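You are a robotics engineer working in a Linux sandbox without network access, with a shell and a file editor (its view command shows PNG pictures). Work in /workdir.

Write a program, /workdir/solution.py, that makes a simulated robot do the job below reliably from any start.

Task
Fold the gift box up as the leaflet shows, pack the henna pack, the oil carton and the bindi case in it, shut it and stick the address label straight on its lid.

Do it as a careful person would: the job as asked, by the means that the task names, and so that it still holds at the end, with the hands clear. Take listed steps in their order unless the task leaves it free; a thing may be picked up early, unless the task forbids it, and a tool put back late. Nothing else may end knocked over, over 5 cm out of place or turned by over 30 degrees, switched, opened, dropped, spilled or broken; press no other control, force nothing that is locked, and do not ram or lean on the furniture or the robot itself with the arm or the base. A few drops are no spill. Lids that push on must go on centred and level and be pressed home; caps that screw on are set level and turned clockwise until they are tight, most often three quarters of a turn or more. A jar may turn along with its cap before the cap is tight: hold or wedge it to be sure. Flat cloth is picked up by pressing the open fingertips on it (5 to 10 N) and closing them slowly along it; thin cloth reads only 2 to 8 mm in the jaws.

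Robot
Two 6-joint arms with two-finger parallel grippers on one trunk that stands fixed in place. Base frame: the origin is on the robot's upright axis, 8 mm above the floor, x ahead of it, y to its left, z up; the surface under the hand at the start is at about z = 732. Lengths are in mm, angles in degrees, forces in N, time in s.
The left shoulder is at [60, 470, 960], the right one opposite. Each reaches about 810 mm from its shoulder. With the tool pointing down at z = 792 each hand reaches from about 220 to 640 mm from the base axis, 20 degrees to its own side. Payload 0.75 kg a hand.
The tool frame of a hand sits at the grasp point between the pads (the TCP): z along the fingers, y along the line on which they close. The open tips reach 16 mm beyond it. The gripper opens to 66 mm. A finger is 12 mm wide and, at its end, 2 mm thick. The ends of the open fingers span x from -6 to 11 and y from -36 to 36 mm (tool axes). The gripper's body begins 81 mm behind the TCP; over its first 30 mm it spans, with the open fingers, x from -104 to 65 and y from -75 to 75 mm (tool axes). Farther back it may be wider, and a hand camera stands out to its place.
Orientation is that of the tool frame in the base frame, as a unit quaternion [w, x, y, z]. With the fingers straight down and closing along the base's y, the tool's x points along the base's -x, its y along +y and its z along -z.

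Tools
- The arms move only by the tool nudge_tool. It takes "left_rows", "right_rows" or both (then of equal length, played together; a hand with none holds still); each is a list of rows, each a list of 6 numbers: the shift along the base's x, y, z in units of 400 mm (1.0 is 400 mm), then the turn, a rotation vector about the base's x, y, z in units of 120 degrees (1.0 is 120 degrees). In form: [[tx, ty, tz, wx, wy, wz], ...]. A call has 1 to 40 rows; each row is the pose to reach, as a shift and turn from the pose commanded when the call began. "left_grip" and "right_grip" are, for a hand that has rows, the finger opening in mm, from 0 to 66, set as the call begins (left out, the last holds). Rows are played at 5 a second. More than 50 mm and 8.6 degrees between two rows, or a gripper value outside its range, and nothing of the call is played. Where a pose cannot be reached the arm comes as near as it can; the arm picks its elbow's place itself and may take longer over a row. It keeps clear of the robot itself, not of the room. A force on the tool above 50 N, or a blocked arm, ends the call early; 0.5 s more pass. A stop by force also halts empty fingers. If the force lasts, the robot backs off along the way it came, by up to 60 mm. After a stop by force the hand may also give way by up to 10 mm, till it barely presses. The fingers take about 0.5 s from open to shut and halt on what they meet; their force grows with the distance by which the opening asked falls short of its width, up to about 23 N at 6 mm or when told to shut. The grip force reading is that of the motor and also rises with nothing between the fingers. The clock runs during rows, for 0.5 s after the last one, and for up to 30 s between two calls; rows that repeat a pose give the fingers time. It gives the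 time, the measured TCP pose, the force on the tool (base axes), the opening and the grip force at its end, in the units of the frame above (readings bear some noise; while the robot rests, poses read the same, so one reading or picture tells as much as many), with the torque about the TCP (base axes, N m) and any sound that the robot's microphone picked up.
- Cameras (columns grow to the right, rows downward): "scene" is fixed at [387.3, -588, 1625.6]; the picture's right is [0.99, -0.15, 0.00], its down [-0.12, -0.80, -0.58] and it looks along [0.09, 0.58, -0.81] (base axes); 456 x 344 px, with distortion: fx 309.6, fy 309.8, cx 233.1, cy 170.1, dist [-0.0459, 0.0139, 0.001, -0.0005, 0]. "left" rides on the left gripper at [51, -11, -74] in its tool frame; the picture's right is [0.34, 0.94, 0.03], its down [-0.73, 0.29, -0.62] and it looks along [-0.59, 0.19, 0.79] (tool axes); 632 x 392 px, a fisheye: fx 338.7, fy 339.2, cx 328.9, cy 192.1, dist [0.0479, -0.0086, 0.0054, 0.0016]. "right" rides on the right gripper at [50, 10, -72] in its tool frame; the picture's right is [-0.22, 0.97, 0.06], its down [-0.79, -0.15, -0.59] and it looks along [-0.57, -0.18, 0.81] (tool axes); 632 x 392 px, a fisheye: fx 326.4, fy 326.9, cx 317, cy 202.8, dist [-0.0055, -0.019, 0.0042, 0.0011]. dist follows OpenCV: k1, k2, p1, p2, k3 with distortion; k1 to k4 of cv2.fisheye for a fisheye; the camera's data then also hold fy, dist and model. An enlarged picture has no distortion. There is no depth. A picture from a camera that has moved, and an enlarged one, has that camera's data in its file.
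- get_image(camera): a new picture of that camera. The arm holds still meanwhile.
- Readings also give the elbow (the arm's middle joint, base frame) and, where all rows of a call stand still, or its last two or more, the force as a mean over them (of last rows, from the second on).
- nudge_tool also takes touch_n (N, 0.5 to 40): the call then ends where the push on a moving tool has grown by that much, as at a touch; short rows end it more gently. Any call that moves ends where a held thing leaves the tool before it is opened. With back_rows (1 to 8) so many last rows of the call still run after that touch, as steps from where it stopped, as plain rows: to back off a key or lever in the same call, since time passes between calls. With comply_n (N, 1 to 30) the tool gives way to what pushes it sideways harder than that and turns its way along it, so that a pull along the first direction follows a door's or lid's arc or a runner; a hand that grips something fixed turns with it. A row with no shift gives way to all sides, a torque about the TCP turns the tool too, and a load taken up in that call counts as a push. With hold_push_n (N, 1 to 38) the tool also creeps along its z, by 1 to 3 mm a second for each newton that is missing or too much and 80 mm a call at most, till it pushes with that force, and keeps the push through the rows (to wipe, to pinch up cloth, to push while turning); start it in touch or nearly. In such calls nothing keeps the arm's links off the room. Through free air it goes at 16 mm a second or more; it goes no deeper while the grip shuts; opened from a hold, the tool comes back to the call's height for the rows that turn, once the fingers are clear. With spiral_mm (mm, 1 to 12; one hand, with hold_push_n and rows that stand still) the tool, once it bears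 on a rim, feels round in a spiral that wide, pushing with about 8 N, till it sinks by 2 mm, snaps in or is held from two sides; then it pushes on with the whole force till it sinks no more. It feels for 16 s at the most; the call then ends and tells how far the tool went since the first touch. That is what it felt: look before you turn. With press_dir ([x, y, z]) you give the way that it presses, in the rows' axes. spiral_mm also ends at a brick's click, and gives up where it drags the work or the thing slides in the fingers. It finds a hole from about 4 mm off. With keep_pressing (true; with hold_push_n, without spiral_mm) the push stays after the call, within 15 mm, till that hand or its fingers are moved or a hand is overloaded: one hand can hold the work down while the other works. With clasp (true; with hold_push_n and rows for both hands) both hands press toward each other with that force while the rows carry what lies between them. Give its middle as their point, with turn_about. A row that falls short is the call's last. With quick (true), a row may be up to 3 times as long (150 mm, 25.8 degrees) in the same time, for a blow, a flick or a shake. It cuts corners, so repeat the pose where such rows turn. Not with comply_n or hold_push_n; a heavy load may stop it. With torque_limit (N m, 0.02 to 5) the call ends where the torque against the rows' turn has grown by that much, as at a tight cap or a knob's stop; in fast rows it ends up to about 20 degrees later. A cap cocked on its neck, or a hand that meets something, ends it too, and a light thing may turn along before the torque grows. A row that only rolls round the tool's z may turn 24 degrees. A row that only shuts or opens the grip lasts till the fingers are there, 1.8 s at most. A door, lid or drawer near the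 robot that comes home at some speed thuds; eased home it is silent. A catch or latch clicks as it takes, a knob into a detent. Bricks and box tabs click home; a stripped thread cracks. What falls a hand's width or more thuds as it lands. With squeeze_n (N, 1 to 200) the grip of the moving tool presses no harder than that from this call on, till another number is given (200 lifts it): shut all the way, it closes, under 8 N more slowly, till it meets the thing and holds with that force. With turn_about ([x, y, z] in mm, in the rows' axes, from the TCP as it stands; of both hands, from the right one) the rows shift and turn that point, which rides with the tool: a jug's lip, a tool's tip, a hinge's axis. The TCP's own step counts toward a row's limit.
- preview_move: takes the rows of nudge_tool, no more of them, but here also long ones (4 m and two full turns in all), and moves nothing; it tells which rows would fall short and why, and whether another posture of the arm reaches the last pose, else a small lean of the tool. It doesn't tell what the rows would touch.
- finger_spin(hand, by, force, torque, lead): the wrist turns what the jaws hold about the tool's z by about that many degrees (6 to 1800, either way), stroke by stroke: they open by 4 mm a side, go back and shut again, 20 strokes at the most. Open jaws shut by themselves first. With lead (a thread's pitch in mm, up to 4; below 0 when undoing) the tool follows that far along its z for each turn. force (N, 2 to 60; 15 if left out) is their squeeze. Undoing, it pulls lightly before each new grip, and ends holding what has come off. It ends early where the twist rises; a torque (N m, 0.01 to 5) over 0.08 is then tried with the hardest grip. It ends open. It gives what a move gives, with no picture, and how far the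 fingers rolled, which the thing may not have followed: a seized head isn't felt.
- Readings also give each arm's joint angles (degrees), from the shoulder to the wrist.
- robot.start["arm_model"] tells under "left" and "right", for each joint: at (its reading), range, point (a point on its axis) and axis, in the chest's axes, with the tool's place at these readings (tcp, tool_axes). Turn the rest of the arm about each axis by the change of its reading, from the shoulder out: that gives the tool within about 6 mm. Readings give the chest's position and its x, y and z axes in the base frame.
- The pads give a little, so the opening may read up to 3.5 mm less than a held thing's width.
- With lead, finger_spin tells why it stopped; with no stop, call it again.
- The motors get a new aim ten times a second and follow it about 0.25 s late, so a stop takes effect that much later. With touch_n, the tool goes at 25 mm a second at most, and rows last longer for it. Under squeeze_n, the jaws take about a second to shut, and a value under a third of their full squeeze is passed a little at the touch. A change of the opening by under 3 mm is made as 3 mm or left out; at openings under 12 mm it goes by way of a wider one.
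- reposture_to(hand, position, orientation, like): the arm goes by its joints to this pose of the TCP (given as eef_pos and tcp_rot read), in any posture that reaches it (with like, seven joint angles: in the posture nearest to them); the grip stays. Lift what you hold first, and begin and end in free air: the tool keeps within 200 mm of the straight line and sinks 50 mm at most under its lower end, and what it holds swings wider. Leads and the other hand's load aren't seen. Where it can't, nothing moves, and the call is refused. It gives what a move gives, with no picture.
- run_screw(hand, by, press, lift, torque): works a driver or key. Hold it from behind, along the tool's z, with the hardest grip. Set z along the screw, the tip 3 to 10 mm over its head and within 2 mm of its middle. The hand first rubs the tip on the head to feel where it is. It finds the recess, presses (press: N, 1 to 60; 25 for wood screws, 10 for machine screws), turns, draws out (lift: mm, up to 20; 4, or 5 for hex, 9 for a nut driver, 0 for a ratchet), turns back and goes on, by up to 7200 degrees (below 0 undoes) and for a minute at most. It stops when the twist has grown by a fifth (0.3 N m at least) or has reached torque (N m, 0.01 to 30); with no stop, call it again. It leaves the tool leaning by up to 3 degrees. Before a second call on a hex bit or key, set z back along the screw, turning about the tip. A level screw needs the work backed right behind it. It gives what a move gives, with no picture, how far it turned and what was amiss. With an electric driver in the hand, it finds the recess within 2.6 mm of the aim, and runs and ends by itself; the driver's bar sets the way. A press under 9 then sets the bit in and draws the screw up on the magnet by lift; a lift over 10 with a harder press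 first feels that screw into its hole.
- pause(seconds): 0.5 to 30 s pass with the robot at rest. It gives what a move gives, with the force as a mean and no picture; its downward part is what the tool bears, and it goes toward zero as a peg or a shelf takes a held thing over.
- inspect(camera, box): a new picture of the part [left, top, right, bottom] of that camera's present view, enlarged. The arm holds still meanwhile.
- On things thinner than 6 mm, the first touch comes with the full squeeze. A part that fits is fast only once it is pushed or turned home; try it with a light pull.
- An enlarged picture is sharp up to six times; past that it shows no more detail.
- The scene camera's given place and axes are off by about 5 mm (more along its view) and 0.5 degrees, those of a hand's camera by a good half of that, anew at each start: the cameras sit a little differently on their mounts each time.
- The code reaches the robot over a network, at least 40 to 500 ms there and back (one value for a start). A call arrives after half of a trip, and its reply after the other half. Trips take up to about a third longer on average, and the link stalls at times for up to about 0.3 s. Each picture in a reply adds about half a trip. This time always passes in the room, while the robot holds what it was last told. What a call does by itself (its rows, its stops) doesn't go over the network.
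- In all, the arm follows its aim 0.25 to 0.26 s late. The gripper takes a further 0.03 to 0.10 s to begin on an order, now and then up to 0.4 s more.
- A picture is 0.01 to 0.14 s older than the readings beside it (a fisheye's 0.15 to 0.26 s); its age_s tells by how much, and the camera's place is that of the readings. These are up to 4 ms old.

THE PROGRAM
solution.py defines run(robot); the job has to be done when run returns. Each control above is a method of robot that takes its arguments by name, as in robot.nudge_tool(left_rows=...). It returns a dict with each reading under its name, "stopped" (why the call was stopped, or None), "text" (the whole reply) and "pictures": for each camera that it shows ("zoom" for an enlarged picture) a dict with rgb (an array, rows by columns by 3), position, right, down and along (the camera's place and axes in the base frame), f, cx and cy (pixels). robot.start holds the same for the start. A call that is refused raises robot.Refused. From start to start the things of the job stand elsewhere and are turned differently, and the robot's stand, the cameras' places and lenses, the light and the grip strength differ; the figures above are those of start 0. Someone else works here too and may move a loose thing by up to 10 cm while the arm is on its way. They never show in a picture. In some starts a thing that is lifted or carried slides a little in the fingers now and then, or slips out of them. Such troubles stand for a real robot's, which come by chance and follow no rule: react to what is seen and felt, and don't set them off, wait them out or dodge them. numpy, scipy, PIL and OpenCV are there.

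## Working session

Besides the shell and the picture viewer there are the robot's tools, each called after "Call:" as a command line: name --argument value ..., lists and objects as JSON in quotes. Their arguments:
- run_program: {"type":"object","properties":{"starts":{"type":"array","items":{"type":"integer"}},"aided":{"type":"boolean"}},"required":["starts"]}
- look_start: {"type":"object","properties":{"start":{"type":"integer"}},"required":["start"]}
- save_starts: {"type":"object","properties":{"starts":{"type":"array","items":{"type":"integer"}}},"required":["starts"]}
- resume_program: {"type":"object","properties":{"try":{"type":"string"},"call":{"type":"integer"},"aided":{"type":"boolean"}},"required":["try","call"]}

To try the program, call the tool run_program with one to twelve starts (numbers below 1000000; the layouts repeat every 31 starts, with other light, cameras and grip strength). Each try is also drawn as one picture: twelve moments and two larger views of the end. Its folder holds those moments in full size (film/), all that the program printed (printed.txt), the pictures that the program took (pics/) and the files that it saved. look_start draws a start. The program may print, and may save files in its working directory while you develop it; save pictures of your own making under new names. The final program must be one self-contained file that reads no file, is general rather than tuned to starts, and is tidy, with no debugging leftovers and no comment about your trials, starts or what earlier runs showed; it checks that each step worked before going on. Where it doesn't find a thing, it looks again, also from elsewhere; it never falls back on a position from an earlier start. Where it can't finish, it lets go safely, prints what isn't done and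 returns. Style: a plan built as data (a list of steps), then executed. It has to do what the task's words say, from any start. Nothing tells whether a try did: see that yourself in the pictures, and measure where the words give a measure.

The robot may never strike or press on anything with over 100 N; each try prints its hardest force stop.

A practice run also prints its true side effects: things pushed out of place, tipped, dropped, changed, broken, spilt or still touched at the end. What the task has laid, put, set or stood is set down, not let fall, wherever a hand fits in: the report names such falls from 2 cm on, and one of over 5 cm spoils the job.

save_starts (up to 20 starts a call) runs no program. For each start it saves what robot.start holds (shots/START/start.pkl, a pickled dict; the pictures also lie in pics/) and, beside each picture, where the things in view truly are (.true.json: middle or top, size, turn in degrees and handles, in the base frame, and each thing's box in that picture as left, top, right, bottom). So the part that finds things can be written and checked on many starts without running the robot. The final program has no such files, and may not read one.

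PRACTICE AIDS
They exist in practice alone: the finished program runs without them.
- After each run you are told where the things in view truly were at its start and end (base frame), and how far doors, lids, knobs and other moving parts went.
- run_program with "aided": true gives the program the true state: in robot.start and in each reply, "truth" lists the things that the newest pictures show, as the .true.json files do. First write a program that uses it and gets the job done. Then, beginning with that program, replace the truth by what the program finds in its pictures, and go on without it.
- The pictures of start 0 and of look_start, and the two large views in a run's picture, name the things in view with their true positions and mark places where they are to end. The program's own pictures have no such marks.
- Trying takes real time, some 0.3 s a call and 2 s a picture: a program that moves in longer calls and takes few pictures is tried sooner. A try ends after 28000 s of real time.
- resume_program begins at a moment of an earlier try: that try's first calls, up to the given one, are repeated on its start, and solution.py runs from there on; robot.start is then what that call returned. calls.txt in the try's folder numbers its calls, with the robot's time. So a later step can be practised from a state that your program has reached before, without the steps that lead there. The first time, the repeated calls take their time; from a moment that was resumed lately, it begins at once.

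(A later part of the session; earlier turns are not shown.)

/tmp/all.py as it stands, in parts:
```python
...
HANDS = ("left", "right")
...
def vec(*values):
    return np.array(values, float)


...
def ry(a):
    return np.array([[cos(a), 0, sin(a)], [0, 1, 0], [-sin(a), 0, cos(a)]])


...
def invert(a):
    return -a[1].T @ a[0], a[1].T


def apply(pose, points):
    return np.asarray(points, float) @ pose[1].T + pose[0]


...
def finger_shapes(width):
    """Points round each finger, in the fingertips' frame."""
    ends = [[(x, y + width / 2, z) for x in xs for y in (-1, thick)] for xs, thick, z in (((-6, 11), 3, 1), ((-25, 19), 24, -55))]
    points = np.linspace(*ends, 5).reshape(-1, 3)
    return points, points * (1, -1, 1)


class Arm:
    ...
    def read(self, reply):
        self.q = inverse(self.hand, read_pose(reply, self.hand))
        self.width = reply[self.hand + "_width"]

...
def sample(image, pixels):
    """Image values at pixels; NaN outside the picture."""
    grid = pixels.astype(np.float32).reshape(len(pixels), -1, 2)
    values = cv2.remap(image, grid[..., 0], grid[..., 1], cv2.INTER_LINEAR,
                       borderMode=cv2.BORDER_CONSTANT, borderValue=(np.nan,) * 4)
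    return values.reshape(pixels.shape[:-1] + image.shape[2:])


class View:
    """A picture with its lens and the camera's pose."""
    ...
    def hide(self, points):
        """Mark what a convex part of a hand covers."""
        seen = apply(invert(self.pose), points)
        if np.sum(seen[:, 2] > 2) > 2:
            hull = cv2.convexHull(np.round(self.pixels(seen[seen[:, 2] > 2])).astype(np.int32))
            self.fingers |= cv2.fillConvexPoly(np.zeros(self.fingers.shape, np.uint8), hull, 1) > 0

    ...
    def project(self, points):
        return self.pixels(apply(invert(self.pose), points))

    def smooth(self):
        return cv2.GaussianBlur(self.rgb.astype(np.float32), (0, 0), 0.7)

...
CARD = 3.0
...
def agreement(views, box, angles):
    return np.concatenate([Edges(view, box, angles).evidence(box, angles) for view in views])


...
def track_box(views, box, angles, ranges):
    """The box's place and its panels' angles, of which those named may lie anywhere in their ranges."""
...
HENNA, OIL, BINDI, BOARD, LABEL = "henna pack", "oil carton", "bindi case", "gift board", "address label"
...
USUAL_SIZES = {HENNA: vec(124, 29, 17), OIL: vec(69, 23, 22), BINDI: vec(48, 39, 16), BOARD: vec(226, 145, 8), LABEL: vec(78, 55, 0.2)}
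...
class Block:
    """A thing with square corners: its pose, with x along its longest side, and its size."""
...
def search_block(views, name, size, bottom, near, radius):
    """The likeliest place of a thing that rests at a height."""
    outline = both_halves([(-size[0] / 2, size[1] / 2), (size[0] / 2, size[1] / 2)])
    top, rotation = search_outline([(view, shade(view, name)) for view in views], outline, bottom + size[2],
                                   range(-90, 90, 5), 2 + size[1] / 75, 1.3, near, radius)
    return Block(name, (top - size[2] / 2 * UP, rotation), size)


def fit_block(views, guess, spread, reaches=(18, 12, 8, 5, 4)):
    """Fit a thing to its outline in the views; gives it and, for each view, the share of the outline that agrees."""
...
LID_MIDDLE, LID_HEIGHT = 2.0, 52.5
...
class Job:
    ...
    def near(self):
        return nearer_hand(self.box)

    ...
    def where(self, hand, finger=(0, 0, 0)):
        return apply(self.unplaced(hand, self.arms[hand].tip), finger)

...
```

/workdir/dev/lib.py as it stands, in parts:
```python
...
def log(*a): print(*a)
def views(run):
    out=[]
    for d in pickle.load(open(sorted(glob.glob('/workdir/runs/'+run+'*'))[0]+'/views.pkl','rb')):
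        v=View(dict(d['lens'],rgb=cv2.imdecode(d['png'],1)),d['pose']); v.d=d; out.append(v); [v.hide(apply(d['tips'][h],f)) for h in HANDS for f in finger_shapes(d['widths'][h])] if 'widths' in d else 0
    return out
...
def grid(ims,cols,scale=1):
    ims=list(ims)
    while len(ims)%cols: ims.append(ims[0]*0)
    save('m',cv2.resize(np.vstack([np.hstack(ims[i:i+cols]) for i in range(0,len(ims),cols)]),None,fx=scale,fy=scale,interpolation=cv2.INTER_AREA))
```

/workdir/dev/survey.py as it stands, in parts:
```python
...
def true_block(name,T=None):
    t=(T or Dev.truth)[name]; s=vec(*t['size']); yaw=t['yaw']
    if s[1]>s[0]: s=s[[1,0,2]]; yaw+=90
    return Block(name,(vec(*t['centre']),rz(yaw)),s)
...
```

View /workdir/pics/m.png

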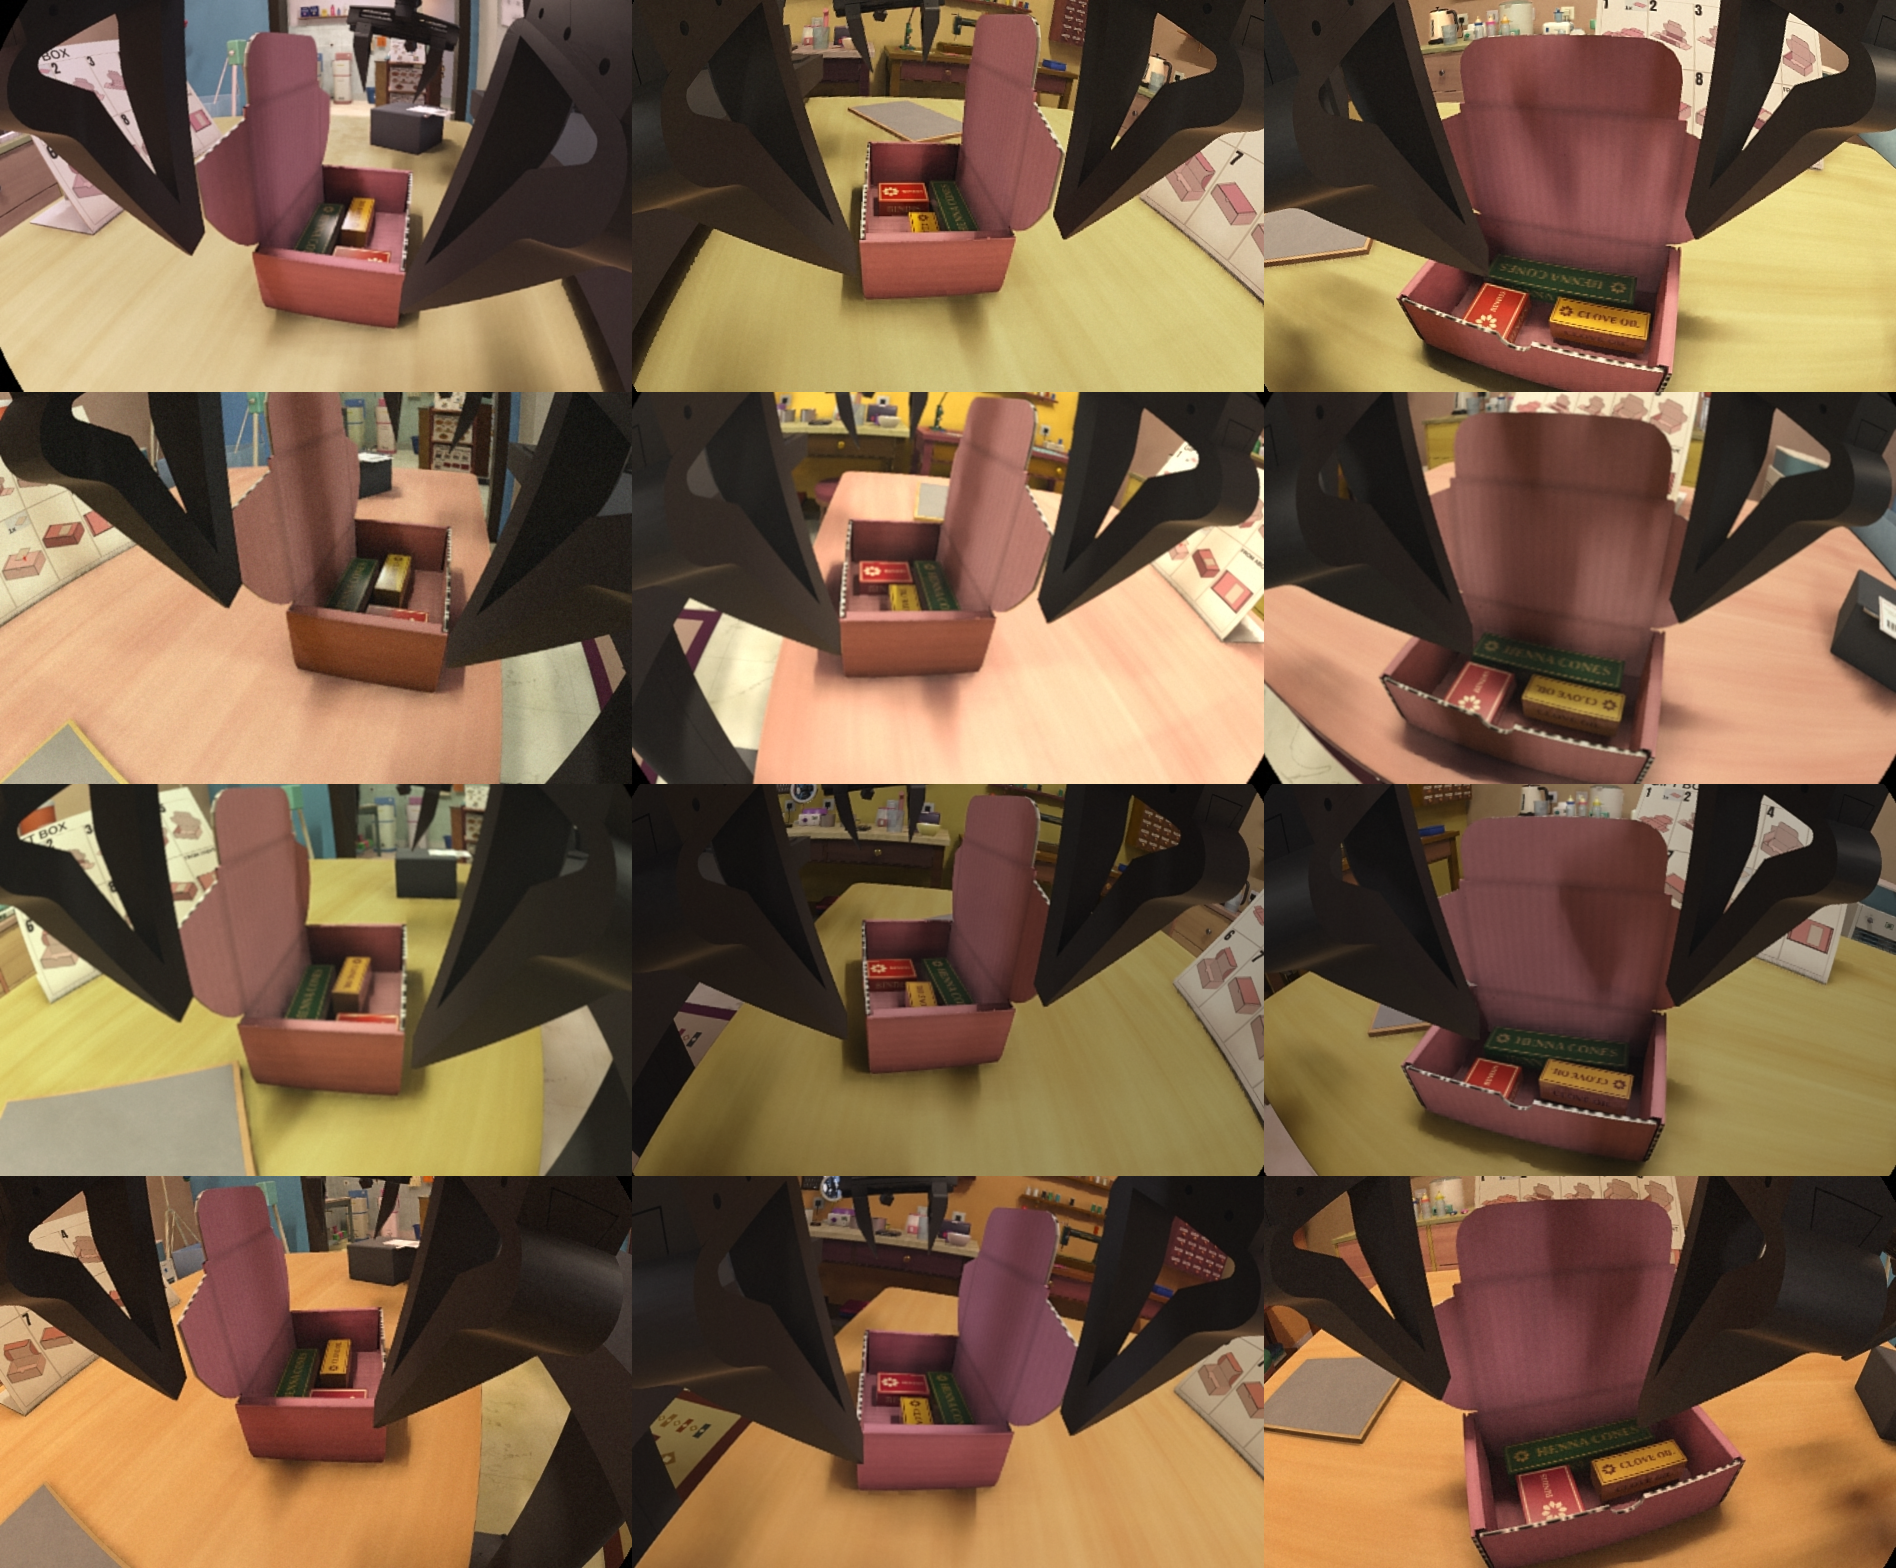

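```bash
cd /workdir && cat > dev/packv.py <<'E'
exec(open('/workdir/dev/lib.py').read())
import re,os
if not os.path.exists('/tmp/packv.pkl'):
  out=[]
  for d in sorted(glob.glob('runs/082*')):
    d=d[5:]; V=views(d); cp={m[0]:int(m[1]) for m in re.findall(r'checkpoint (s\d+) call (\d+)',open('runs/'+d+'/log.txt').read())}
    for s in (17,18,19,20):
        if 's%d'%s in cp: vs=[v for v in V if v.d['call']<=cp['s%d'%s]][-3:]
        elif s==20 and d[9:] in('6','11','15'):
            vs=[v for v in V if v.d['call']>cp['s19']]; k=[i for i,v in enumerate(vs) if v.d['cam']=='right'][2]; vs=vs[k-1:k+2]
        else: continue
        out.append((d,s-17,[v.d for v in vs]))
  pickle.dump(out,open('/tmp/packv.pkl','wb'))
def mk(d):
    v=View(dict(d['lens'],rgb=cv2.imdecode(d['png'],1)),d['pose']); v.d=d; [v.hide(apply(d['tips'][h],f)) for h in HANDS for f in finger_shapes(d['widths'][h])]; return v
DATA=[(d,k,[mk(x) for x in ds]) for d,k,ds in pickle.load(open('/tmp/packv.pkl','rb'))]
E
cat > /tmp/t3.py <<'E'
exec(open('/workdir/dev/packv.py').read())
def tinted(view,name,card):
    levels=np.log(view.smooth()+12)
    red,green,blue=(l-np.nanmedian(sample(np.where(view.fingers,np.nan,l),view.project(card))) for l in np.moveaxis(levels,-1,0))
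    r,b=red-green,blue-green
    f={HENNA:(r<-0.4)&(red<-0.45),OIL:(b<-0.4)&(green>-0.2)&(r<0.1),BINDI:(r>0.25)&(r+red>0.5)&(b>-0.3)}[name]
    return (f&~view.fingers).astype(np.float32)
for d,k,vs in DATA:
    box=vs[-1].d['box']; s='%s %d'%(d[4:],k)
    card=apply(box,list(itertools.product((50,),range(-60,61,10),range(40,111,10))))
    for i,name in enumerate((HENNA,OIL,BINDI)):
        size=USUAL_SIZES[name]
        inside = apply(box, list(itertools.product(range(-46, 47, 2), range(-76, 77, 2), (CARD + size[2],))))
        a=vec(*[4*np.nansum(sample(tinted(v,name,card),v.project(inside))) for v in vs])/size[0]/size[1]
        s+=' %s%s'%('+' if k>i else '-',' '.join('%3d'%(100*x) for x in a))+' |'
    print(s)
E
python3 /tmp/t3.py
```

```text
start0 0 -  0   0   0 | -  0   0   0 | -  0   0   0 |
start0 1 + 69  58 124 | - 12   0  20 | -  0   0   0 |
start0 2 + 62  49 108 | +114  60 105 | -  0   0   0 |
start0 3 + 62  49 108 | +114  60 109 | + 30  79  41 |
start10 0 -  0   0   0 | -  0   0   0 | -  0   0   0 |
start10 1 + 46  42 113 | - 13  22  34 | -  0   0   0 |
start10 2 + 42  43  99 | + 89  78 140 | -  0   0   0 |
start10 3 + 44  41  96 | + 86  77 142 | + 14  61  45 |
start11 0 -  0   0   0 | -  0   0   0 | -  0   0   0 |
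start11 1 + 22  29  93 | -  0   0   0 | -  0   0   0 |
start11 2 + 23  26  78 | + 62  57 106 | -  0   0   0 |
start11 3 + 21  25  75 | + 48  60 106 | + 10  47  14 |
start15 0 -  0   0   0 | -  0   0   0 | -  0   0   0 |
start15 1 + 44  44 100 | -  0   0   1 | -  0   0   0 |
start15 2 + 44  47  95 | + 97  58  97 | -  0   0   0 |
start15 3 + 22  24  66 | +110  78 102 | + 14  64  40 |
start16 0 -  0   0   0 | -  0   0   0 | -  0   0   0 |
start16 1 + 41  47 103 | -  5  29  56 | -  0   0   0 |
start16 2 + 39  46  80 | +103  78 145 | -  0   0   0 |
start3 0 -  0   0   0 | -  0   0   0 | -  0   0   0 |
start5 0 -  0   0   0 | -  0   0   0 | -  0   0   0 |
start5 1 + 36  44  93 | - 19  37  45 | -  0   0   0 |
start5 2 + 34  48  79 | +122  84 125 | -  0   0   0 |
start6 0 -  0   0   0 | -  0   0   0 | -  0   0   0 |
start6 1 + 28  62 113 | -  0  13  25 | -  0   0   0 |
start6 2 + 23  65  97 | + 84  48 130 | -  0   0   0 |
start6 3 + 30  64  99 | + 75  55 118 | +  2   0   6 |
start7 0 -  0   0   0 | -  0   0   0 | -  0   0   0 |
start7 1 + 62  66 109 | - 48  72  76 | -  0   0   0 |
start7 2 + 60  65  98 | +149 127 180 | -  0   0   0 |
start7 3 + 58  64  90 | +139 133 186 | + 14  53  23 |
start8 0 -  0   0   0 | -  0   0   0 | -  0   0   0 |
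start8 1 + 12  29  76 | -  0   0   0 | -  0   0   0 |
start8 2 +  9  27  69 | + 80  50  91 | -  0   0   0 |
start8 3 +  9  26  62 | + 81  50  88 | +  8  53  19 |
```

```bash
cd /workdir && sed -i 's/OIL:(b<-0.4)&(green>-0.2)&(r<0.1),BINDI:(r>0.25)&(r+red>0.5)&(b>-0.3)/OIL:(b<-0.45)\&(red>-0.2)\&(r<0.1),BINDI:(r>0.25)\&(r+red>0.35)/' /tmp/t3.py && python3 /tmp/t3.py | cut -c1-10,25-
```

```text
start0 0 --  0   0   0 | -  0   0   0 |
start0 1 +-  0   0   0 | -  0   0   0 |
start0 2 ++103  60  88 | -  0   0   0 |
start0 3 ++103  59  91 | + 33  91  43 |
start10 0  -  0   0   0 | -  0   0   0 |
start10 1  -  0   0   0 | -  0   0   0 |
start10 2  + 61  54 108 | -  0   0   0 |
start10 3  + 57  56 108 | + 19  72  49 |
start11 0  -  0   0   0 | -  0   0   0 |
start11 1  -  0   0   0 | -  0   0   0 |
start11 2  + 52  55  93 | -  0   0   0 |
start11 3  + 42  57  94 | + 10  57  21 |
start15 0  -  0   0   0 | -  0   0   0 |
start15 1  -  0   0   0 | -  0   0   0 |
start15 2  + 90  55  90 | -  0   0   0 |
start15 3  + 96  68  95 | + 15  78  43 |
start16 0  -  0   0   0 | -  0   0   0 |
start16 1  -  0   0   0 | -  0   0   0 |
start16 2  + 92  54 103 | -  0   0   0 |
start3 0 --  0   0   0 | -  0   0   0 |
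start5 0 --  0   0   0 | -  0   0   0 |
start5 1 +-  0   0   0 | -  0   0   0 |
start5 2 ++ 88  56 106 | -  0   0   0 |
start6 0 --  0   0   0 | -  0   0   0 |
start6 1 +-  0   0   0 | -  0   0   0 |
start6 2 ++ 80  44 104 | -  0   0   0 |
start6 3 ++ 69  45 103 | +  7  69  53 |
start7 0 --  0   0   0 | -  0   0   0 |
start7 1 +-  0   0   1 | -  0   0   0 |
start7 2 ++113  63 116 | -  0   0   0 |
start7 3 ++114  64 117 | + 16  64  31 |
start8 0 --  0   0   0 | -  0   0   0 |
start8 1 +-  0   0   0 | -  0   0   0 |
start8 2 ++ 77  51  90 | -  0   0   0 |
start8 3 ++ 77  50  85 | +  9  65  37 |
```

```bash
cd /workdir && ./V 082_start0 24 24 190 | head -30; ./V 082_start8 26 26 190 | grep -v "^#[0-9]"; for n in 7 10; do ./V 082_start$n 24 26 190 | grep -v "^#[0-9]" | cut -c1-120; done
```

```text
#### 24 shut the lid
#593 L [2 84 65] e[-0.2 -0.9 -0.8] F[1 -1 2] w0 |  
#594 L [2 84 57] e[-0.8 0 -2.2] F[2 0 20] w0 |  
#595 L [2 84 57] e[-0.8 0 -2.2] F[3 -1 21] w0 R [52 -40 198] e[-1 0.5 -0.2] F[-7 -6 -2] w34 |  
#596 L [2 84 57] e[-0.7 0 -2.2] F[3 -1 20] w0 R [42 -33 147] e[-2.2 -0.9 -3.7] F[-4 -3 5] w34 | lid=4 flap=107 
#597 L [2 84 57] e[-0.7 0 -2.2] F[2 -1 21] w0 R [40 -33 148] e[-1.1 -0.7 -3.1] F[4 4 3] w30 | flap=106 
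#598 L [2 84 57] e[-0.8 0.3 -2.2] F[6 -3 21] w0 R [-32 -32 69] e[0.2 0.1 0.8] F[-5 1 5] w29 | lid=71 flap=118 Lo=89 Lw=88 Rw=88 
#599 L [2 84 57] e[-0.8 0 -2.2] F[-1 -1 15] w0 R [-37 -32 70] e[-0 -0 1.9] F[0 3 -2] w29 | flap=107 
#600 L [2 84 57] e[-0.9 0 -2.2] F[-2 -2 15] w0 R [-39 -33 75] e[1.8 0.9 2.1] F[-3 -4 4] w37 | lid=72 flap=102 
#601 L [2 84 57] e[-0.9 0 -2.2] F[-1 -1 14] w0 R [-42 -33 55] e[-1.1 -1 -4.2] F[2 2 7] w37 | lid=92 flap=88 Lw=89 
#603 L [2 84 57] e[-0.9 0 -2.2] F[-2 -0 16] w0 R [-42 -33 115] e[-0.2 0.8 -0.2] F[0 0 -2] w36 | F=89 Lo=90 
  seen [382.  -2.] 0.5 err [-0.3 -0.8] -0.4 lid 85/92 Lw 82/89 Lt 90/95 Li 90/84 Rw 82/89
CHECK FAILED shut the lid
FAILED 24 Traceback (most recent call last):
<run_path>.Failed: its check failed
  snap 1 failed box[380, 1, 734] y1 t0 F=89? B=91? lid=92? flap=88? Lfe=89 Lbe=89? Lo=90 Lt=95 Li=84 Lw=89 Rfe=89 Rbe=89? Ro=90 Rt=89 Ri=90 Rw=89
END box[380, 1, 734] y1 t0 F=89? B=91? lid=92? flap=88? Lfe=89 Lbe=89? Lo=90 Lt=95 Li=84 Lw=89 Rfe=89 Rbe=89? Ro=90 Rt=89 Ri=90 Rw=89
#### 26 stick the label on the lid
  seen [375.  22.] -2.7 err [-0.9  0.9] 0.2 lid 90/92 Lt 90/84 Li 90/96 Rt 90/84 Ri 90/95
  label [0.31 0.53] [ 4.32 -0.75 53.2 ] -0.5434101134581139
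CHECK FAILED stick the label on the lid
FAILED 26 Traceback (most recent call last):
<run_path>.Failed: its check failed
  snap 1 failed box[369, 27, 751] y-2 t0 F=89 B=91? lid=92 flap=88 Lfe=89? Lbe=89? Lo=90? Lt=84 Li=96? Lw=89 Rfe=90 Rbe=89? Ro=90 Rt=84 Ri=95 Rw=89
END box[369, 27, 751] y-2 t0 F=89 B=91? lid=92 flap=88 Lfe=89? Lbe=89? Lo=90? Lt=84 Li=96? Lw=89 Rfe=90 Rbe=89? Ro=90 Rt=84 Ri=95 Rw=89
#### 24 shut the lid
  seen [395.  27.] 3.0 err [-1.6  0.3] 0.2 lid 90/92 Lw 80/89 Lt 90/85 Li 90/94 Rw 83/89
== checkpoint s25 call 557 t 1318 cpu 51 box[398, 28, 738] y3 t0 F=89? B=91? lid=92? flap=88? Lfe=89 Lbe=89? Lo=90 Lt=85
#### 25 peel the label off its feeder
  match address label [0.99] [ 294.07 -368.85  813.53] [78.19 55.23  0.2 ]
  found address label err [-0.9  0.9  1. ] -0.3 [0.2 0.2 0.2]
  in hand [0.84 0.87] [ 4.23  1.97 -0.  ] [-0.    3.8  -1.71]
== checkpoint s26 call 579 t 1375 cpu 52 box[398, 28, 738] y3 t0 F=89 B=91 lid=92 flap=88 Lfe=89? Lbe=89? Lo=90? Lt=85 L
#### 26 stick the label on the lid
  seen [396.  27.] 2.8 err [-0.1  0.1] -0.3 lid 88/92 Lw 80/89 Lt 90/85 Li 90/94 Rw 83/89
  label [0.99 0.92] [ 0.59 -2.37 54.26] 0.5890371430345971
== checkpoint s27 call 608 t 1452 cpu 54 box[398, 28, 738] y3 t0 F=89 B=91 lid=92 flap=88 Lfe=89? Lbe=89? Lo=90? Lt=85 L
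  snap 1 end box[398, 28, 738] y3 t0 F=89 B=91 lid=92 flap=88 Lfe=89? Lbe=89? Lo=90? Lt=85 Li=94? Lw=89? Rfe=90 Rbe=89? 
END box[398, 28, 738] y3 t0 F=89? B=91? lid=92? flap=88? Lfe=89 Lbe=89 Lo=90 Lt=85 Li=94 Lw=89 Rfe=90 Rbe=89? Ro=90? Rt=
#### 24 shut the lid
  seen [390.   0.] -0.3 err [-0.6  0.6] -0.3 lid 88/92 Lw 83/89 Lt 90/95 Li 90/84 Rw 85/89 Rt 90/84 Ri 90/96
== checkpoint s25 call 594 t 1238 cpu 55 box[386, 0, 746] y0 t0 F=89? B=91? lid=92? flap=88? Lfe=89 Lbe=89? Lo=90 Lt=95 
#### 25 peel the label off its feeder
  match address label [0.94] [ 342.19 -368.08  819.65] [77.88 55.42  0.2 ]
  found address label err [-1.8 -0.1 -1.1] -0.3 [-0.1  0.4  0.2]
  in hand [0.85 0.83] [2.52 0.13 0.  ] [-0.    2.79  0.6 ]
== checkpoint s26 call 616 t 1290 cpu 55 box[386, 0, 746] y0 t0 F=89 B=91 lid=92 flap=88 Lfe=89? Lbe=89? Lo=90? Lt=95 Li
#### 26 stick the label on the lid
  seen [390.   2.] -0.8 err [-0.1  1.7] -0.5 lid 90/92 Lw 83/89 Lt 90/95 Li 90/84 Rw 85/89 Rt 90/84 Ri 90/96
  label [1.   0.99] [ 1.7  -1.17 54.55] -0.49391187631317873
== checkpoint s27 call 645 t 1357 cpu 57 box[386, 1, 746] y0 t0 F=89 B=91? lid=92 flap=88 Lfe=89? Lbe=89? Lo=90? Lt=95 L
  snap 1 end box[386, 1, 746] y0 t0 F=89 B=91? lid=92 flap=88 Lfe=89? Lbe=89? Lo=90? Lt=95 Li=84? Lw=89 Rfe=89 Rbe=89? R
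END box[386, 1, 746] y0 t0 F=89? B=91? lid=92? flap=88? Lfe=89 Lbe=89? Lo=90 Lt=95 Li=84 Lw=89 Rfe=89 Rbe=89? Ro=90 Rt=8
```

```bash
cd /workdir && cat > /tmp/t4.py <<'E'
exec(open('/workdir/dev/lib.py').read())
V=views('082_start0')[-3:]; W=views('082_start8')[-2:]
box=V[-1].d['box']; A=dict(V[-1].d['angles'],lid=91)
b,a=track_box(V,box,A,{'lid':(0,110)}); print(a['lid'])
for l in (70,75,80,83,85,88,90,91.5,94): print(l,agreement(V,b,dict(a,lid=l)).sum().round(),end='; ')
ims=[v.rgb[::-1,::-1][150:392,130:480] for v in V]+[v.rgb[::-1,::-1][100:342,130:480] for v in W]
grid(ims,3,1.3)
E
python3 /tmp/t4.py
```

```text
89.25404350338569
70 163.0; 75 176.0; 80 193.0; 83 247.0; 85 268.0; 88 293.0; 90 316.0; 91.5 320.0; 94 312.0; 
```

View /workdir/pics/m.png

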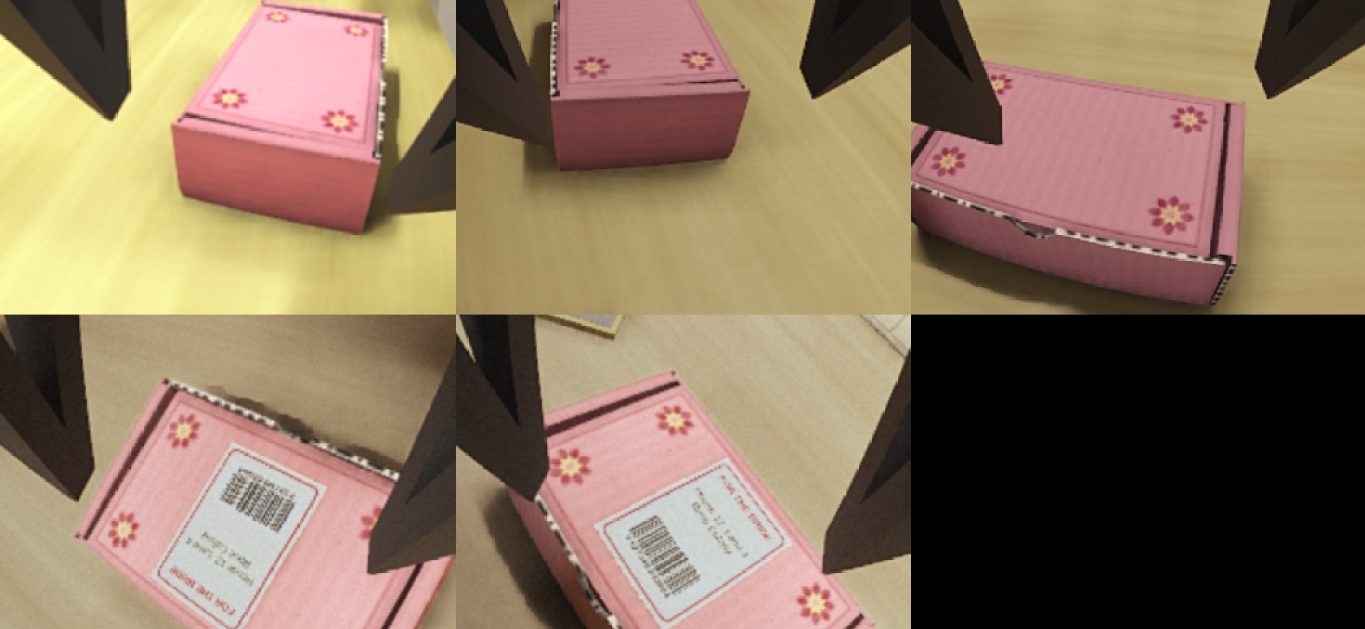

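```bash
cd /workdir && cat > dev/labv.py <<'E'
exec(open('/workdir/dev/lib.py').read())
import re
_shade=shade
def mkshade(k):
    @functools.lru_cache(maxsize=40)
    def sh(view,name):
        L=np.log(view.smooth()+12); im=0.25*L[...,2]-k*np.clip(L[...,0]-L[...,1],0.05,0.45)
        return np.where(view.fingers,np.nan,cv2.morphologyEx(im,cv2.MORPH_CLOSE,np.ones((5,5))))
    return sh
def log(*a): pass
for d in sorted(glob.glob('runs/082*')):
    d=d[5:]; V=views(d); cp={int(m[0]):int(m[1]) for m in re.findall(r'checkpoint s(\d+) call (\d+)',open('runs/'+d+'/log.txt').read())}
    st=lambda s:[v for v in V if cp[s]<v.d['call']<=cp.get(s+1,9999)]
    if 24 in cp:
        vs=st(24); A=dict(vs[0].d['angles'],lid=91,flap=88,back=91,**{'left wing':89,'right wing':89})
        print(d,'lid',track_box(vs,vs[0].d['box'],A,{'front':(79,99),'back':(81,101),'lid':(0,110)})[1]['lid'])
    for k in (0,0.5):
        shade=mkshade(k); s='%s %.1f'%(d[4:],k)
        vs=st(2)[-2:]; box=vs[-1].d['box']; t=true_block(LABEL,vs[-1].d['truth'])
        b,sh=fit_block(vs,search_block(vs,LABEL,USUAL_SIZES[LABEL],box[0][2]+75,t.pose[0],110),(8, 8, 2, 0.01, 0.01, 8, 0.5, 0.5, 0.01)); s+=' feeder %s %s'%(sh,(b.pose[0]-t.pose[0]).round(1))
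        s+=' coarse %.0f'%np.linalg.norm(search_block(st(2)[:2],LABEL,USUAL_SIZES[LABEL],box[0][2]+75,(430,-300),280).pose[0]-t.pose[0])
        if 26 in cp:
            vs=st(25)[-2:]; box=vs[-1].d['box']; g=Block(LABEL,(apply(vs[-1].d['tips']['right'],(2,0,22.6)),box[1]@ry(48)),USUAL_SIZES[LABEL])
            b,sh=fit_block(vs,g,(4,4,0.01,0.01,4,8,3,3,0.01),(30,20,12,8,5,4)); s+=' hand %s %s'%(sh,apply(invert(g.pose),b.pose[0]).round(1))
            vs=st(26)[-2:]; box=vs[-1].d['box']; g=search_block(vs,LABEL,USUAL_SIZES[LABEL],box[0][2]+LID_HEIGHT,box[0],60)
            b,sh=fit_block(vs,g,(4,4,1,1,2,5,0.01,0.01,0.01),(6,4,4)); s+=' lid %s %s'%(sh,apply(invert(box),b.pose[0]).round(1))
        print(s)
E
python3 dev/labv.py
```

```text
082_start0 lid 90.0
start0 0.0 feeder [0.95 1.  ] [ 0.3 -2.2 -0.6] coarse 4
start0 0.5 feeder [0.95 1.  ] [ 0.2 -2.2 -0.6] coarse 4
082_start10 lid 87.92747136631249
start10 0.0 feeder [0.97 1.  ] [2.5 0.1 0.2] coarse 3 hand [0.85 0.83] [ 2.4  0.6 -0. ] lid [1.   0.99] [ 1.7 -1.2 54.6]
start10 0.5 feeder [0.97 1.  ] [2.5 0.1 0.3] coarse 3 hand [0.85 0.81] [ 2.5  0.7 -0. ] lid [1. 1.] [ 1.7 -1.1 54.6]
start11 0.0 feeder [0.96 1.  ] [6.1 2.6 3. ] coarse 6
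start11 0.5 feeder [0.97 1.  ] [6.  2.6 3. ] coarse 6
start15 0.0 feeder [1. 1.] [-0.7  1.   1.4] coarse 3
start15 0.5 feeder [1. 1.] [-0.8  1.   1.4] coarse 3
start16 0.0 feeder [1. 1.] [2.3 1.1 0.7] coarse 2
start16 0.5 feeder [1. 1.] [2.3 1.1 0.7] coarse 2
start3 0.0 feeder [1.   0.99] [-7.7  0.9 -0.7] coarse 8
start3 0.5 feeder [1.   0.99] [-7.7  0.9 -0.7] coarse 8
start5 0.0 feeder [0.97 1.  ] [ 1.1 -3.6 -3.4] coarse 2
start5 0.5 feeder [0.97 1.  ] [ 1.1 -3.6 -3.3] coarse 2
start6 0.0 feeder [0.99 1.  ] [9.3 4.3 0.2] coarse 10
start6 0.5 feeder [0.99 1.  ] [9.3 4.3 0.2] coarse 10
082_start7 lid 95.0
start7 0.0 feeder [0.99 0.99] [-2.9  0.2  2.7] coarse 4 hand [0.84 0.87] [ 3.7  1.8 -0. ] lid [0.99 0.92] [ 0.6 -2.4 54.3]
start7 0.5 feeder [0.99 0.97] [-2.9  0.3  2.7] coarse 4 hand [0.84 0.87] [ 3.8  1.8 -0. ] lid [1.   0.92] [ 0.6 -2.4 54.3]
082_start8 lid 95.0
start8 0.0 feeder [0.97 1.  ] [ 2.2 -3.8  1.7] coarse 4 hand [0.43 0.69] [ 2.6  0.5 -0. ] lid [0.31 0.53] [ 4.3 -0.8 53.2]
start8 0.5 feeder [0.97 1.  ] [ 2.2 -3.8  1.7] coarse 4 hand [0.8  0.82] [ 3.   0.6 -0. ] lid [1.   0.99] [ 4.1 -0.8 53.8]
```

```bash
cd /workdir && cat > dev/jumps.py <<'E'
import glob,pickle,numpy as np,sys,re
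for d in sorted(glob.glob('runs/'+sys.argv[1]+'*')):
    try: R=pickle.load(open(d+'/rec.pkl','rb'))
    except Exception: continue
    cp=[(int(m[1]),int(m[0])) for m in re.findall(r'checkpoint s(\d+) call (\d+)',open(d+'/log.txt').read())]
    P={};near={};out=[]
    for r in R:
        for n in P: near[n]=min(near.get(n,999),*[np.linalg.norm(r['arms'][h]['tip'][0]-P[n]) for h in ('left','right')])
        for t in r['o'].get('truth') or []:
            n=t['name']
            if n.startswith('gift box ') or 'centre' not in t: continue
            p=np.array(t['centre'],float)
            if n in P and np.linalg.norm(p-P[n])>(25 if n=='gift box' else 4) and near[n]>(140 if n=='gift box' else 45): out.append('s%d #%d %s %s'%(max([s for c,s in cp if c<r['call']] or [0]),r['call'],n,(p-P[n]).round()))
            P[n]=p; near[n]=min(np.linalg.norm(r['arms'][h]['tip'][0]-p) for h in ('left','right'))
    if out: print(d[5:],'; '.join(out)[:400])
E
python3 dev/jumps.py 0[78]; ./V 082_start5 6 6 150 | head -14; ./V 082_start6 4 4 150 | head -14;  ./V 082_start8 4 4 150 | grep -v "^#[0-9]* . .* w[0-9]* | *$" | head -30
```

```text
072_start4 s18 #495 henna pack [-4.  1.  0.]; s21 #540 henna pack [ 4. -1.  0.]; s21 #540 oil carton [ 6. -2.  0.]; s21 #543 oil carton [-4.  1.  0.]; s22 #563 henna pack [-27.  -1.   0.]; s22 #563 oil carton [-29.  -2.   0.]; s22 #563 bindi case [-29.  -1.   0.]; s22 #568 henna pack [-14.  -1.   0.]; s22 #568 oil carton [-14.  -2.   0.]; s22 #568 bindi case [-16.  -1.   0.]; s22 #583 henna pack [-29.   9.  
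073_start4 s22 #567 henna pack [9. 0. 0.]; s22 #567 oil carton [ 8. -1.  0.]; s22 #567 bindi case [8. 0. 0.]; s22 #568 henna pack [-5.  0.  0.]; s22 #568 oil carton [-5.  0.  0.]; s22 #568 bindi case [-5.  0.  0.]; s22 #572 henna pack [4. 1. 0.]; s22 #572 bindi case [5. 2. 0.]; s23 #586 gift box [169.  -3.  51.]; s23 #586 henna pack [140.  -5.  51.]; s23 #586 oil carton [150.   0.   7.]; s23 #586 bindi case 
074_start4 s0 #592 henna pack [5. 0. 0.]; s0 #592 oil carton [5. 0. 0.]; s0 #592 bindi case [6. 0. 0.]; s0 #595 henna pack [9. 0. 0.]; s0 #595 oil carton [9. 0. 0.]; s0 #595 bindi case [9. 0. 0.]; s0 #600 henna pack [7. 0. 0.]; s0 #600 oil carton [7. 0. 0.]; s0 #600 bindi case [7. 0. 0.]; s0 #601 henna pack [9. 1. 1.]; s0 #601 oil carton [9. 0. 1.]; s0 #601 bindi case [10.  1.  1.]; s0 #602 henna pack [21.  
075_start4 s24 #616 henna pack [ 4. -5.  0.]; s24 #616 bindi case [11.  1.  0.]; s24 #620 oil carton [-4.  2.  0.]
076_start4 s0 #623 oil carton [-2. -4.  0.]; s0 #623 bindi case [-2. -4.  0.]; s0 #626 bindi case [-3. -3.  0.]; s0 #629 henna pack [-3. -4.  0.]; s0 #629 oil carton [-2. -4.  0.]; s0 #629 bindi case [-3. -5.  0.]; s0 #631 bindi case [3. 3. 0.]; s0 #632 henna pack [-3. -4.  0.]; s0 #632 bindi case [-4. -5.  0.]; s0 #634 bindi case [3. 3. 0.]
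079_start16 s6 #128 henna pack [-1.  4.  0.]; s6 #129 oil carton [0. 5. 0.]; s6 #129 bindi case [0. 5. 0.]; s17 #364 gift board [ 0. 12.  0.]; s17 #388 gift box [-42.  -5.   0.]; s17 #393 henna pack [4. 5. 0.]; s21 #495 henna pack [0. 6. 0.]; s21 #514 oil carton [ 3. 11.  0.]
079_start17 s17 #536 henna pack [13.  1.  7.]; s17 #538 henna pack [-14.   1.  -7.]; s17 #566 henna pack [ 14. -16.   3.]
081_start16 s6 #129 oil carton [0. 5. 0.]; s6 #129 bindi case [0. 5. 0.]; s17 #383 gift board [ 0. 14.  0.]
082_start0 s22 #556 bindi case [0. 0. 5.]
082_start10 s21 #525 bindi case [5. 1. 0.]; s22 #538 henna pack [5. 0. 1.]; s22 #538 oil carton [ 6. -1.  2.]; s22 #538 bindi case [ 4. -2.  3.]; s22 #539 bindi case [ 3.  1. -3.]
082_start11 s19 #518 henna pack [-1.  4.  0.]; s19 #518 oil carton [-1.  4.  0.]
082_start15 s19 #479 henna pack [11. -3.  0.]; s19 #479 oil carton [11. -3. -1.]; s19 #503 henna pack [-14.   1.   0.]; s19 #503 oil carton [-15.   2.   0.]; s19 #503 bindi case [-12.   4.   0.]; s19 #559 henna pack [-1.  5.  0.]; s19 #559 oil carton [-1.  5. -1.]; s19 #560 henna pack [0. 8. 0.]; s19 #560 oil carton [0. 9. 5.]; s19 #561 oil carton [-1.  2. -4.]
082_start16 s6 #129 bindi case [0. 5. 0.]; s17 #366 gift board [-1. 14.  0.]
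082_start5 s18 #460 henna pack [8. 1. 0.]
082_start6 s19 #534 henna pack [20.  1.  8.]; s19 #534 oil carton [41.  0. 30.]; s19 #534 bindi case [46.  2. 42.]; s19 #536 henna pack [-19.   1.  -8.]; s19 #536 oil carton [-32.   1. -30.]; s19 #542 henna pack [  0. -13.   0.]; s19 #542 oil carton [ -4. -10.   0.]; s19 #542 bindi case [ 5. -8.  0.]; s19 #543 henna pack [21. -5.  0.]; s19 #543 oil carton [17. -3.  0.]; s19 #543 bindi case [22. -3.  0.]; s19
082_start7 s22 #500 henna pack [6. 0. 0.]; s22 #500 oil carton [5. 0. 0.]; s22 #500 bindi case [7. 1. 0.]; s22 #503 henna pack [-4.  1.  0.]; s22 #503 bindi case [-5. -1.  0.]; s22 #505 bindi case [4. 2. 0.]
#### 6 raise the back wall
#121 L [14 3 19] e[-1 1.2 -0.3] F[-3 6 2] w60 | y1 
#122 L [14 3 10] e[-0.6 0.3 -1 ] F[4 -4 30] w60 | box[380,-67,740] 
#123 L [14 3 10] e[-0.6 0.4 -0.9] F[4 -5 31] w60 R [223 -44 18] e[1 0.7 3.4] F[-2 -1 1] w66 | y2 
#124 L [14 3 10] e[-0.6 0.4 -0.9] F[4 -5 31] w60 R [223 -44 10] e[-2.7 -1.3 -5.1] F[3 3 6] w65 |  
#125 L [14 3 10] e[-0.6 0.4 -0.9] F[3 -5 30] w60 R [223 -41 18] e[0.3 0 -1.6] F[-2 -3 0] w66 |  
#126 L [14 3 10] e[-0.6 0.4 -0.9] F[5 -4 29] w60 R [223 -41 10] e[-1.3 -0.9 -2.5] F[2 1 6] w65 |  
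#127 L [14 3 10] e[-0.7 0.6 -0.8] F[1 2 24] w60 R [223 -40 7] e[-16.3 29.9 4.7] F[-3 -2 -0] w66 | box[380,-66,740] 
  set [-15.05 -29.83   4.03]
#128 L [14 3 10] e[2.3 2.1 -1 ] F[2 4 25] w60 R [223 -10 7] e[-17.5 29.1 4.6] F[-2 -2 -0] w66 | box[383,-65,740] y3 
  set [-16.28 -29.06   3.8 ]
#129 L [14 3 10] e[2.6 2.6 -1 ] F[1 6 26] w60 R [223 20 7] e[-19.3 30.7 6 ] F[-4 -4 -1] w66 GAP -8 rail/cam |  
  set [-17.91 -30.72   4.77]
TROUBLE Traceback (most recent call last):
#### 4 raise the front wall
#88 L [29 3 19] e[-2.1 0 -1 ] F[-5 3 2] w40 |  
#89 L [29 3 10] e[-1.4 -0.7 -1.8] F[6 -5 28] w40 |  
#90 L [29 3 10] e[-1.4 -0.7 -1.8] F[5 -3 28] w40 R [-75 -20 16] e[-2.1 1.6 2.6] F[1 1 2] w66 |  
#91 L [29 3 10] e[-1.4 -0.7 -1.8] F[6 -6 27] w40 R [-75 -20 8] e[-2.4 -0.2 -0.4] F[0 1 8] w66 |  
#92 L [29 3 10] e[-1.3 0.3 -1.6] F[17 -6 26] w40 R [-71 -20 8] e[2.3 0.1 -0.1] F[-15 -1 -2] w66 | box[366,-20,736] y-7 
  set [ 2.14 -0.67  0.02]
#93 L [29 3 10] e[-1.3 0.3 -1.6] F[17 -8 26] w40 R [-69 -20 8] e[-0.2 2.1 0.2] F[-16 3 -1] w66 |  
  set [-0.35 -2.41  0.22]
#94 L [29 3 10] e[-2.2 1.1 -1.5] F[6 -1 20] w40 R [-39 -20 56] e[20 -15.3 -9.6] F[-1 -1 -3] w66 | box[365,-19,736] F=3 
  miss [19.63 14.14 -9.31]
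#95 L [29 3 10] e[-2.1 1.2 -1.7] F[-2 1 23] w40 R [-64 -20 55] e[0.2 -0.4 -0.1] F[2 5 -2] w66 |  
  seen [370. -15.] -6.5 err [-1.1  0. ] -0.1 F 2/3
CHECK FAILED raise the front wall
#### 4 raise the front wall
#120 L [-71 20 8] e[0.2 0.3 0.2] F[-16 3 -2] w66 R [29 -3 10] e[0 -1.8 -2 ] F[14 4 24] w40 | y2 
  set [ 0.03 -0.    0.48]
  miss [15.22 13.13 -9.02]
  seen [365.  27.] 1.5 err [-0.1  1. ] 0.1 F -2/0
CHECK FAILED raise the front wall
  set [0.17 0.76 0.28]
#138 L [-42 20 56] e[16 13 -6.7] F[-3 3 -0] w66 R [29 -3 10] e[-0.5 -0.9 -1.5] F[5 3 21] w39 | F=12 
  miss [15.6  11.91 -6.36]
  seen [366.  27.] 1.2 err [0.1 0.9] -0.0 F 11/12
CHECK FAILED raise the front wall
#154 L [-71 20 8] e[3 0.9 0.8] F[-16 6 0] w66 R [29 -3 10] e[-1 -1.5 -1.8] F[13 4 24] w40 | box[359,32,751] F=13 
  set [2.9  0.62 0.92]
#155 L [-68 20 8] e[-0.3 0.8 -0.6] F[-18 6 4] w66 R [29 -3 10] e[-0.9 -1.5 -1.9] F[13 6 25] w40 | box[359,31,751] F=12 
  set [-0.48  0.52 -0.29]
#156 L [-38 20 56] e[4.5 5.9 -8.3] F[-7 2 0] w66 R [29 -3 10] e[-1.2 -1.3 -1.7] F[5 3 21] w40 | F=72 
  miss [ 4.37  5.59 -7.96]
#157 L [-64 20 55] e[1.1 0.4 -0.6] F[3 -4 -3] w66 R [29 -3 10] e[-1.2 -1.2 -1.6] F[-1 3 21] w40 | F=37 
  seen [367.  26.] 1.0 err [0.8 0.4] 0.1 F 36/37
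== checkpoint s5 call 167 t 308 cpu 12 box[359, 31, 751] y2 t0 F=37?
```

```bash
cd /workdir && cat dev/pry.py; for r in 079 081 082; do python3 dev/pry.py $r 4 | cut -c1-200; done
```

```text
import sys,re,glob
for d in sorted(glob.glob('/workdir/runs/'+sys.argv[1]+'*'),key=lambda s:int(s.split('start')[-1])):
    t=open(d+'/log.txt').read()
    for s in sys.argv[2:]:
        m=re.search(r'#### %s .*?(?=####|\Z)'%s,t,re.S)
        if not m: continue
        out=[]
        for l in m.group().split('\n'):
            if l.startswith(('  set','  miss')): out.append(l.split()[0][0]+str([round(float(x),1) for x in l[l.index('[')+1:-1].split()]).replace(' ',''))
            if l.startswith('  seen'): out.append(re.search(r' [FB] \S+',l).group()+' ||')
            if 'stopped' in l: out.append('STOP')
        print(d[-7:],s,' '.join(out))
_start0 4 s[0.9,0.4,0.2] s[-0.5,0.4,-0.0] m[-8.9,1.5,-6.2]  F 27/26 ||
_start1 4 s[-3.0,3.3,-0.0] m[17.2,13.9,-8.9]  F -0/0 || s[-3.5,3.3,-0.1] m[16.8,15.0,-9.6]  F 1/0 || s[0.3,0.8,0.6] m[-11.5,1.0,-7.4]  F 23/23 ||
_start2 4 STOP  F -2/0 || s[3.4,2.0,1.2] s[-0.6,2.1,0.8] m[-8.8,2.0,-4.4]  F 26/26 ||
_start6 4 s[1.0,-0.4,-0.3] s[-0.5,-0.3,-0.5] m[-6.1,0.9,-4.5]  F 27/28 ||
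_start9 4 s[1.9,0.9,0.5] s[-0.5,1.0,0.6] m[-9.8,1.4,-6.0]  F 25/25 ||
start13 4 s[1.6,1.1,0.5] s[-0.5,1.1,0.1] m[-5.0,1.7,-2.9]  F 29/29 ||
start16 4 s[1.0,0.1,0.6] s[-0.3,0.2,0.3] m[-5.0,0.7,-4.3]  F 28/28 ||
start17 4 s[1.9,1.9,2.0] s[-0.5,2.0,1.0] m[-8.7,2.4,-5.0]  F 25/26 ||
_start0 4 s[1.1,1.0,0.2] s[-0.5,1.1,-0.1] m[-8.3,1.9,-5.4]  F 28/26 ||
_start1 4 s[1.3,1.1,0.5] s[-0.5,1.1,0.1] m[-8.9,1.7,-5.4]  F 24/26 ||
_start2 4 s[2.0,0.9,0.7] s[-0.2,1.0,0.7] m[-8.5,0.6,-4.6]  F 26/26 ||
_start6 4 s[1.0,1.2,-0.4] s[-0.5,0.1,-0.2] m[-5.7,0.2,-4.0]  F 28/27 ||
_start9 4 s[1.8,1.0,0.6] s[-0.5,1.1,0.6] m[-14.0,1.4,-9.7]  F 20/22 ||
start13 4 s[2.5,1.3,0.2] s[-0.2,1.4,0.1] m[-4.3,1.8,-2.8]  F 29/29 ||
start16 4 s[1.9,0.8,0.8] s[-0.1,1.1,0.3] m[-6.5,1.6,-5.0]  F 28/27 ||
start17 4 s[1.4,1.1,1.3] s[-0.4,1.2,0.9] m[-10.4,1.4,-6.3]  F 23/25 ||
_start0 4 s[0.9,0.4,0.2] s[-0.4,0.3,-0.1] m[-6.2,1.6,-4.3]  F 31/28 ||
_start3 4 s[1.8,2.3,0.1] s[-0.6,2.2,0.5] m[-10.2,2.3,-6.4]  F 25/25 ||
_start5 4 s[1.8,1.7,0.1] s[0.3,2.0,-0.3] m[-6.2,3.2,-5.9]  F 26/26 ||
_start6 4 s[2.1,-0.7,0.0] s[-0.3,-2.4,0.2] m[19.6,14.1,-9.3]  F 2/3 || s[1.9,0.1,-0.3] s[-0.4,-0.1,-0.4] m[3.8,3.6,-4.5]  F 35/35 ||
_start7 4 s[1.6,2.4,0.4] s[-0.2,2.3,0.1] m[-11.9,2.6,-8.1]  F 23/23 ||
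_start8 4 s[0.0,-0.0,0.5] m[15.2,13.1,-9.0]  F -2/0 || s[0.2,0.8,0.3] m[15.6,11.9,-6.4]  F 11/12 || s[2.9,0.6,0.9] s[-0.5,0.5,-0.3] m[4.4,5.6,-8.0]  F 36/37 ||
start10 4 s[1.6,0.5,0.4] s[-0.4,0.5,0.2] m[-7.3,1.2,-4.7]  F 26/27 ||
start11 4 s[0.8,-0.1,0.1] s[-0.6,-0.1,0.2] m[-4.8,1.0,-3.1]  F 28/28 ||
start15 4 s[0.9,0.4,0.8] s[-0.3,0.6,0.1] m[-3.3,0.8,-2.1]  F 30/30 ||
start16 4 s[2.3,1.0,1.1] s[0.1,1.2,0.1] m[-5.2,1.6,-3.9]  F 28/28 ||
```

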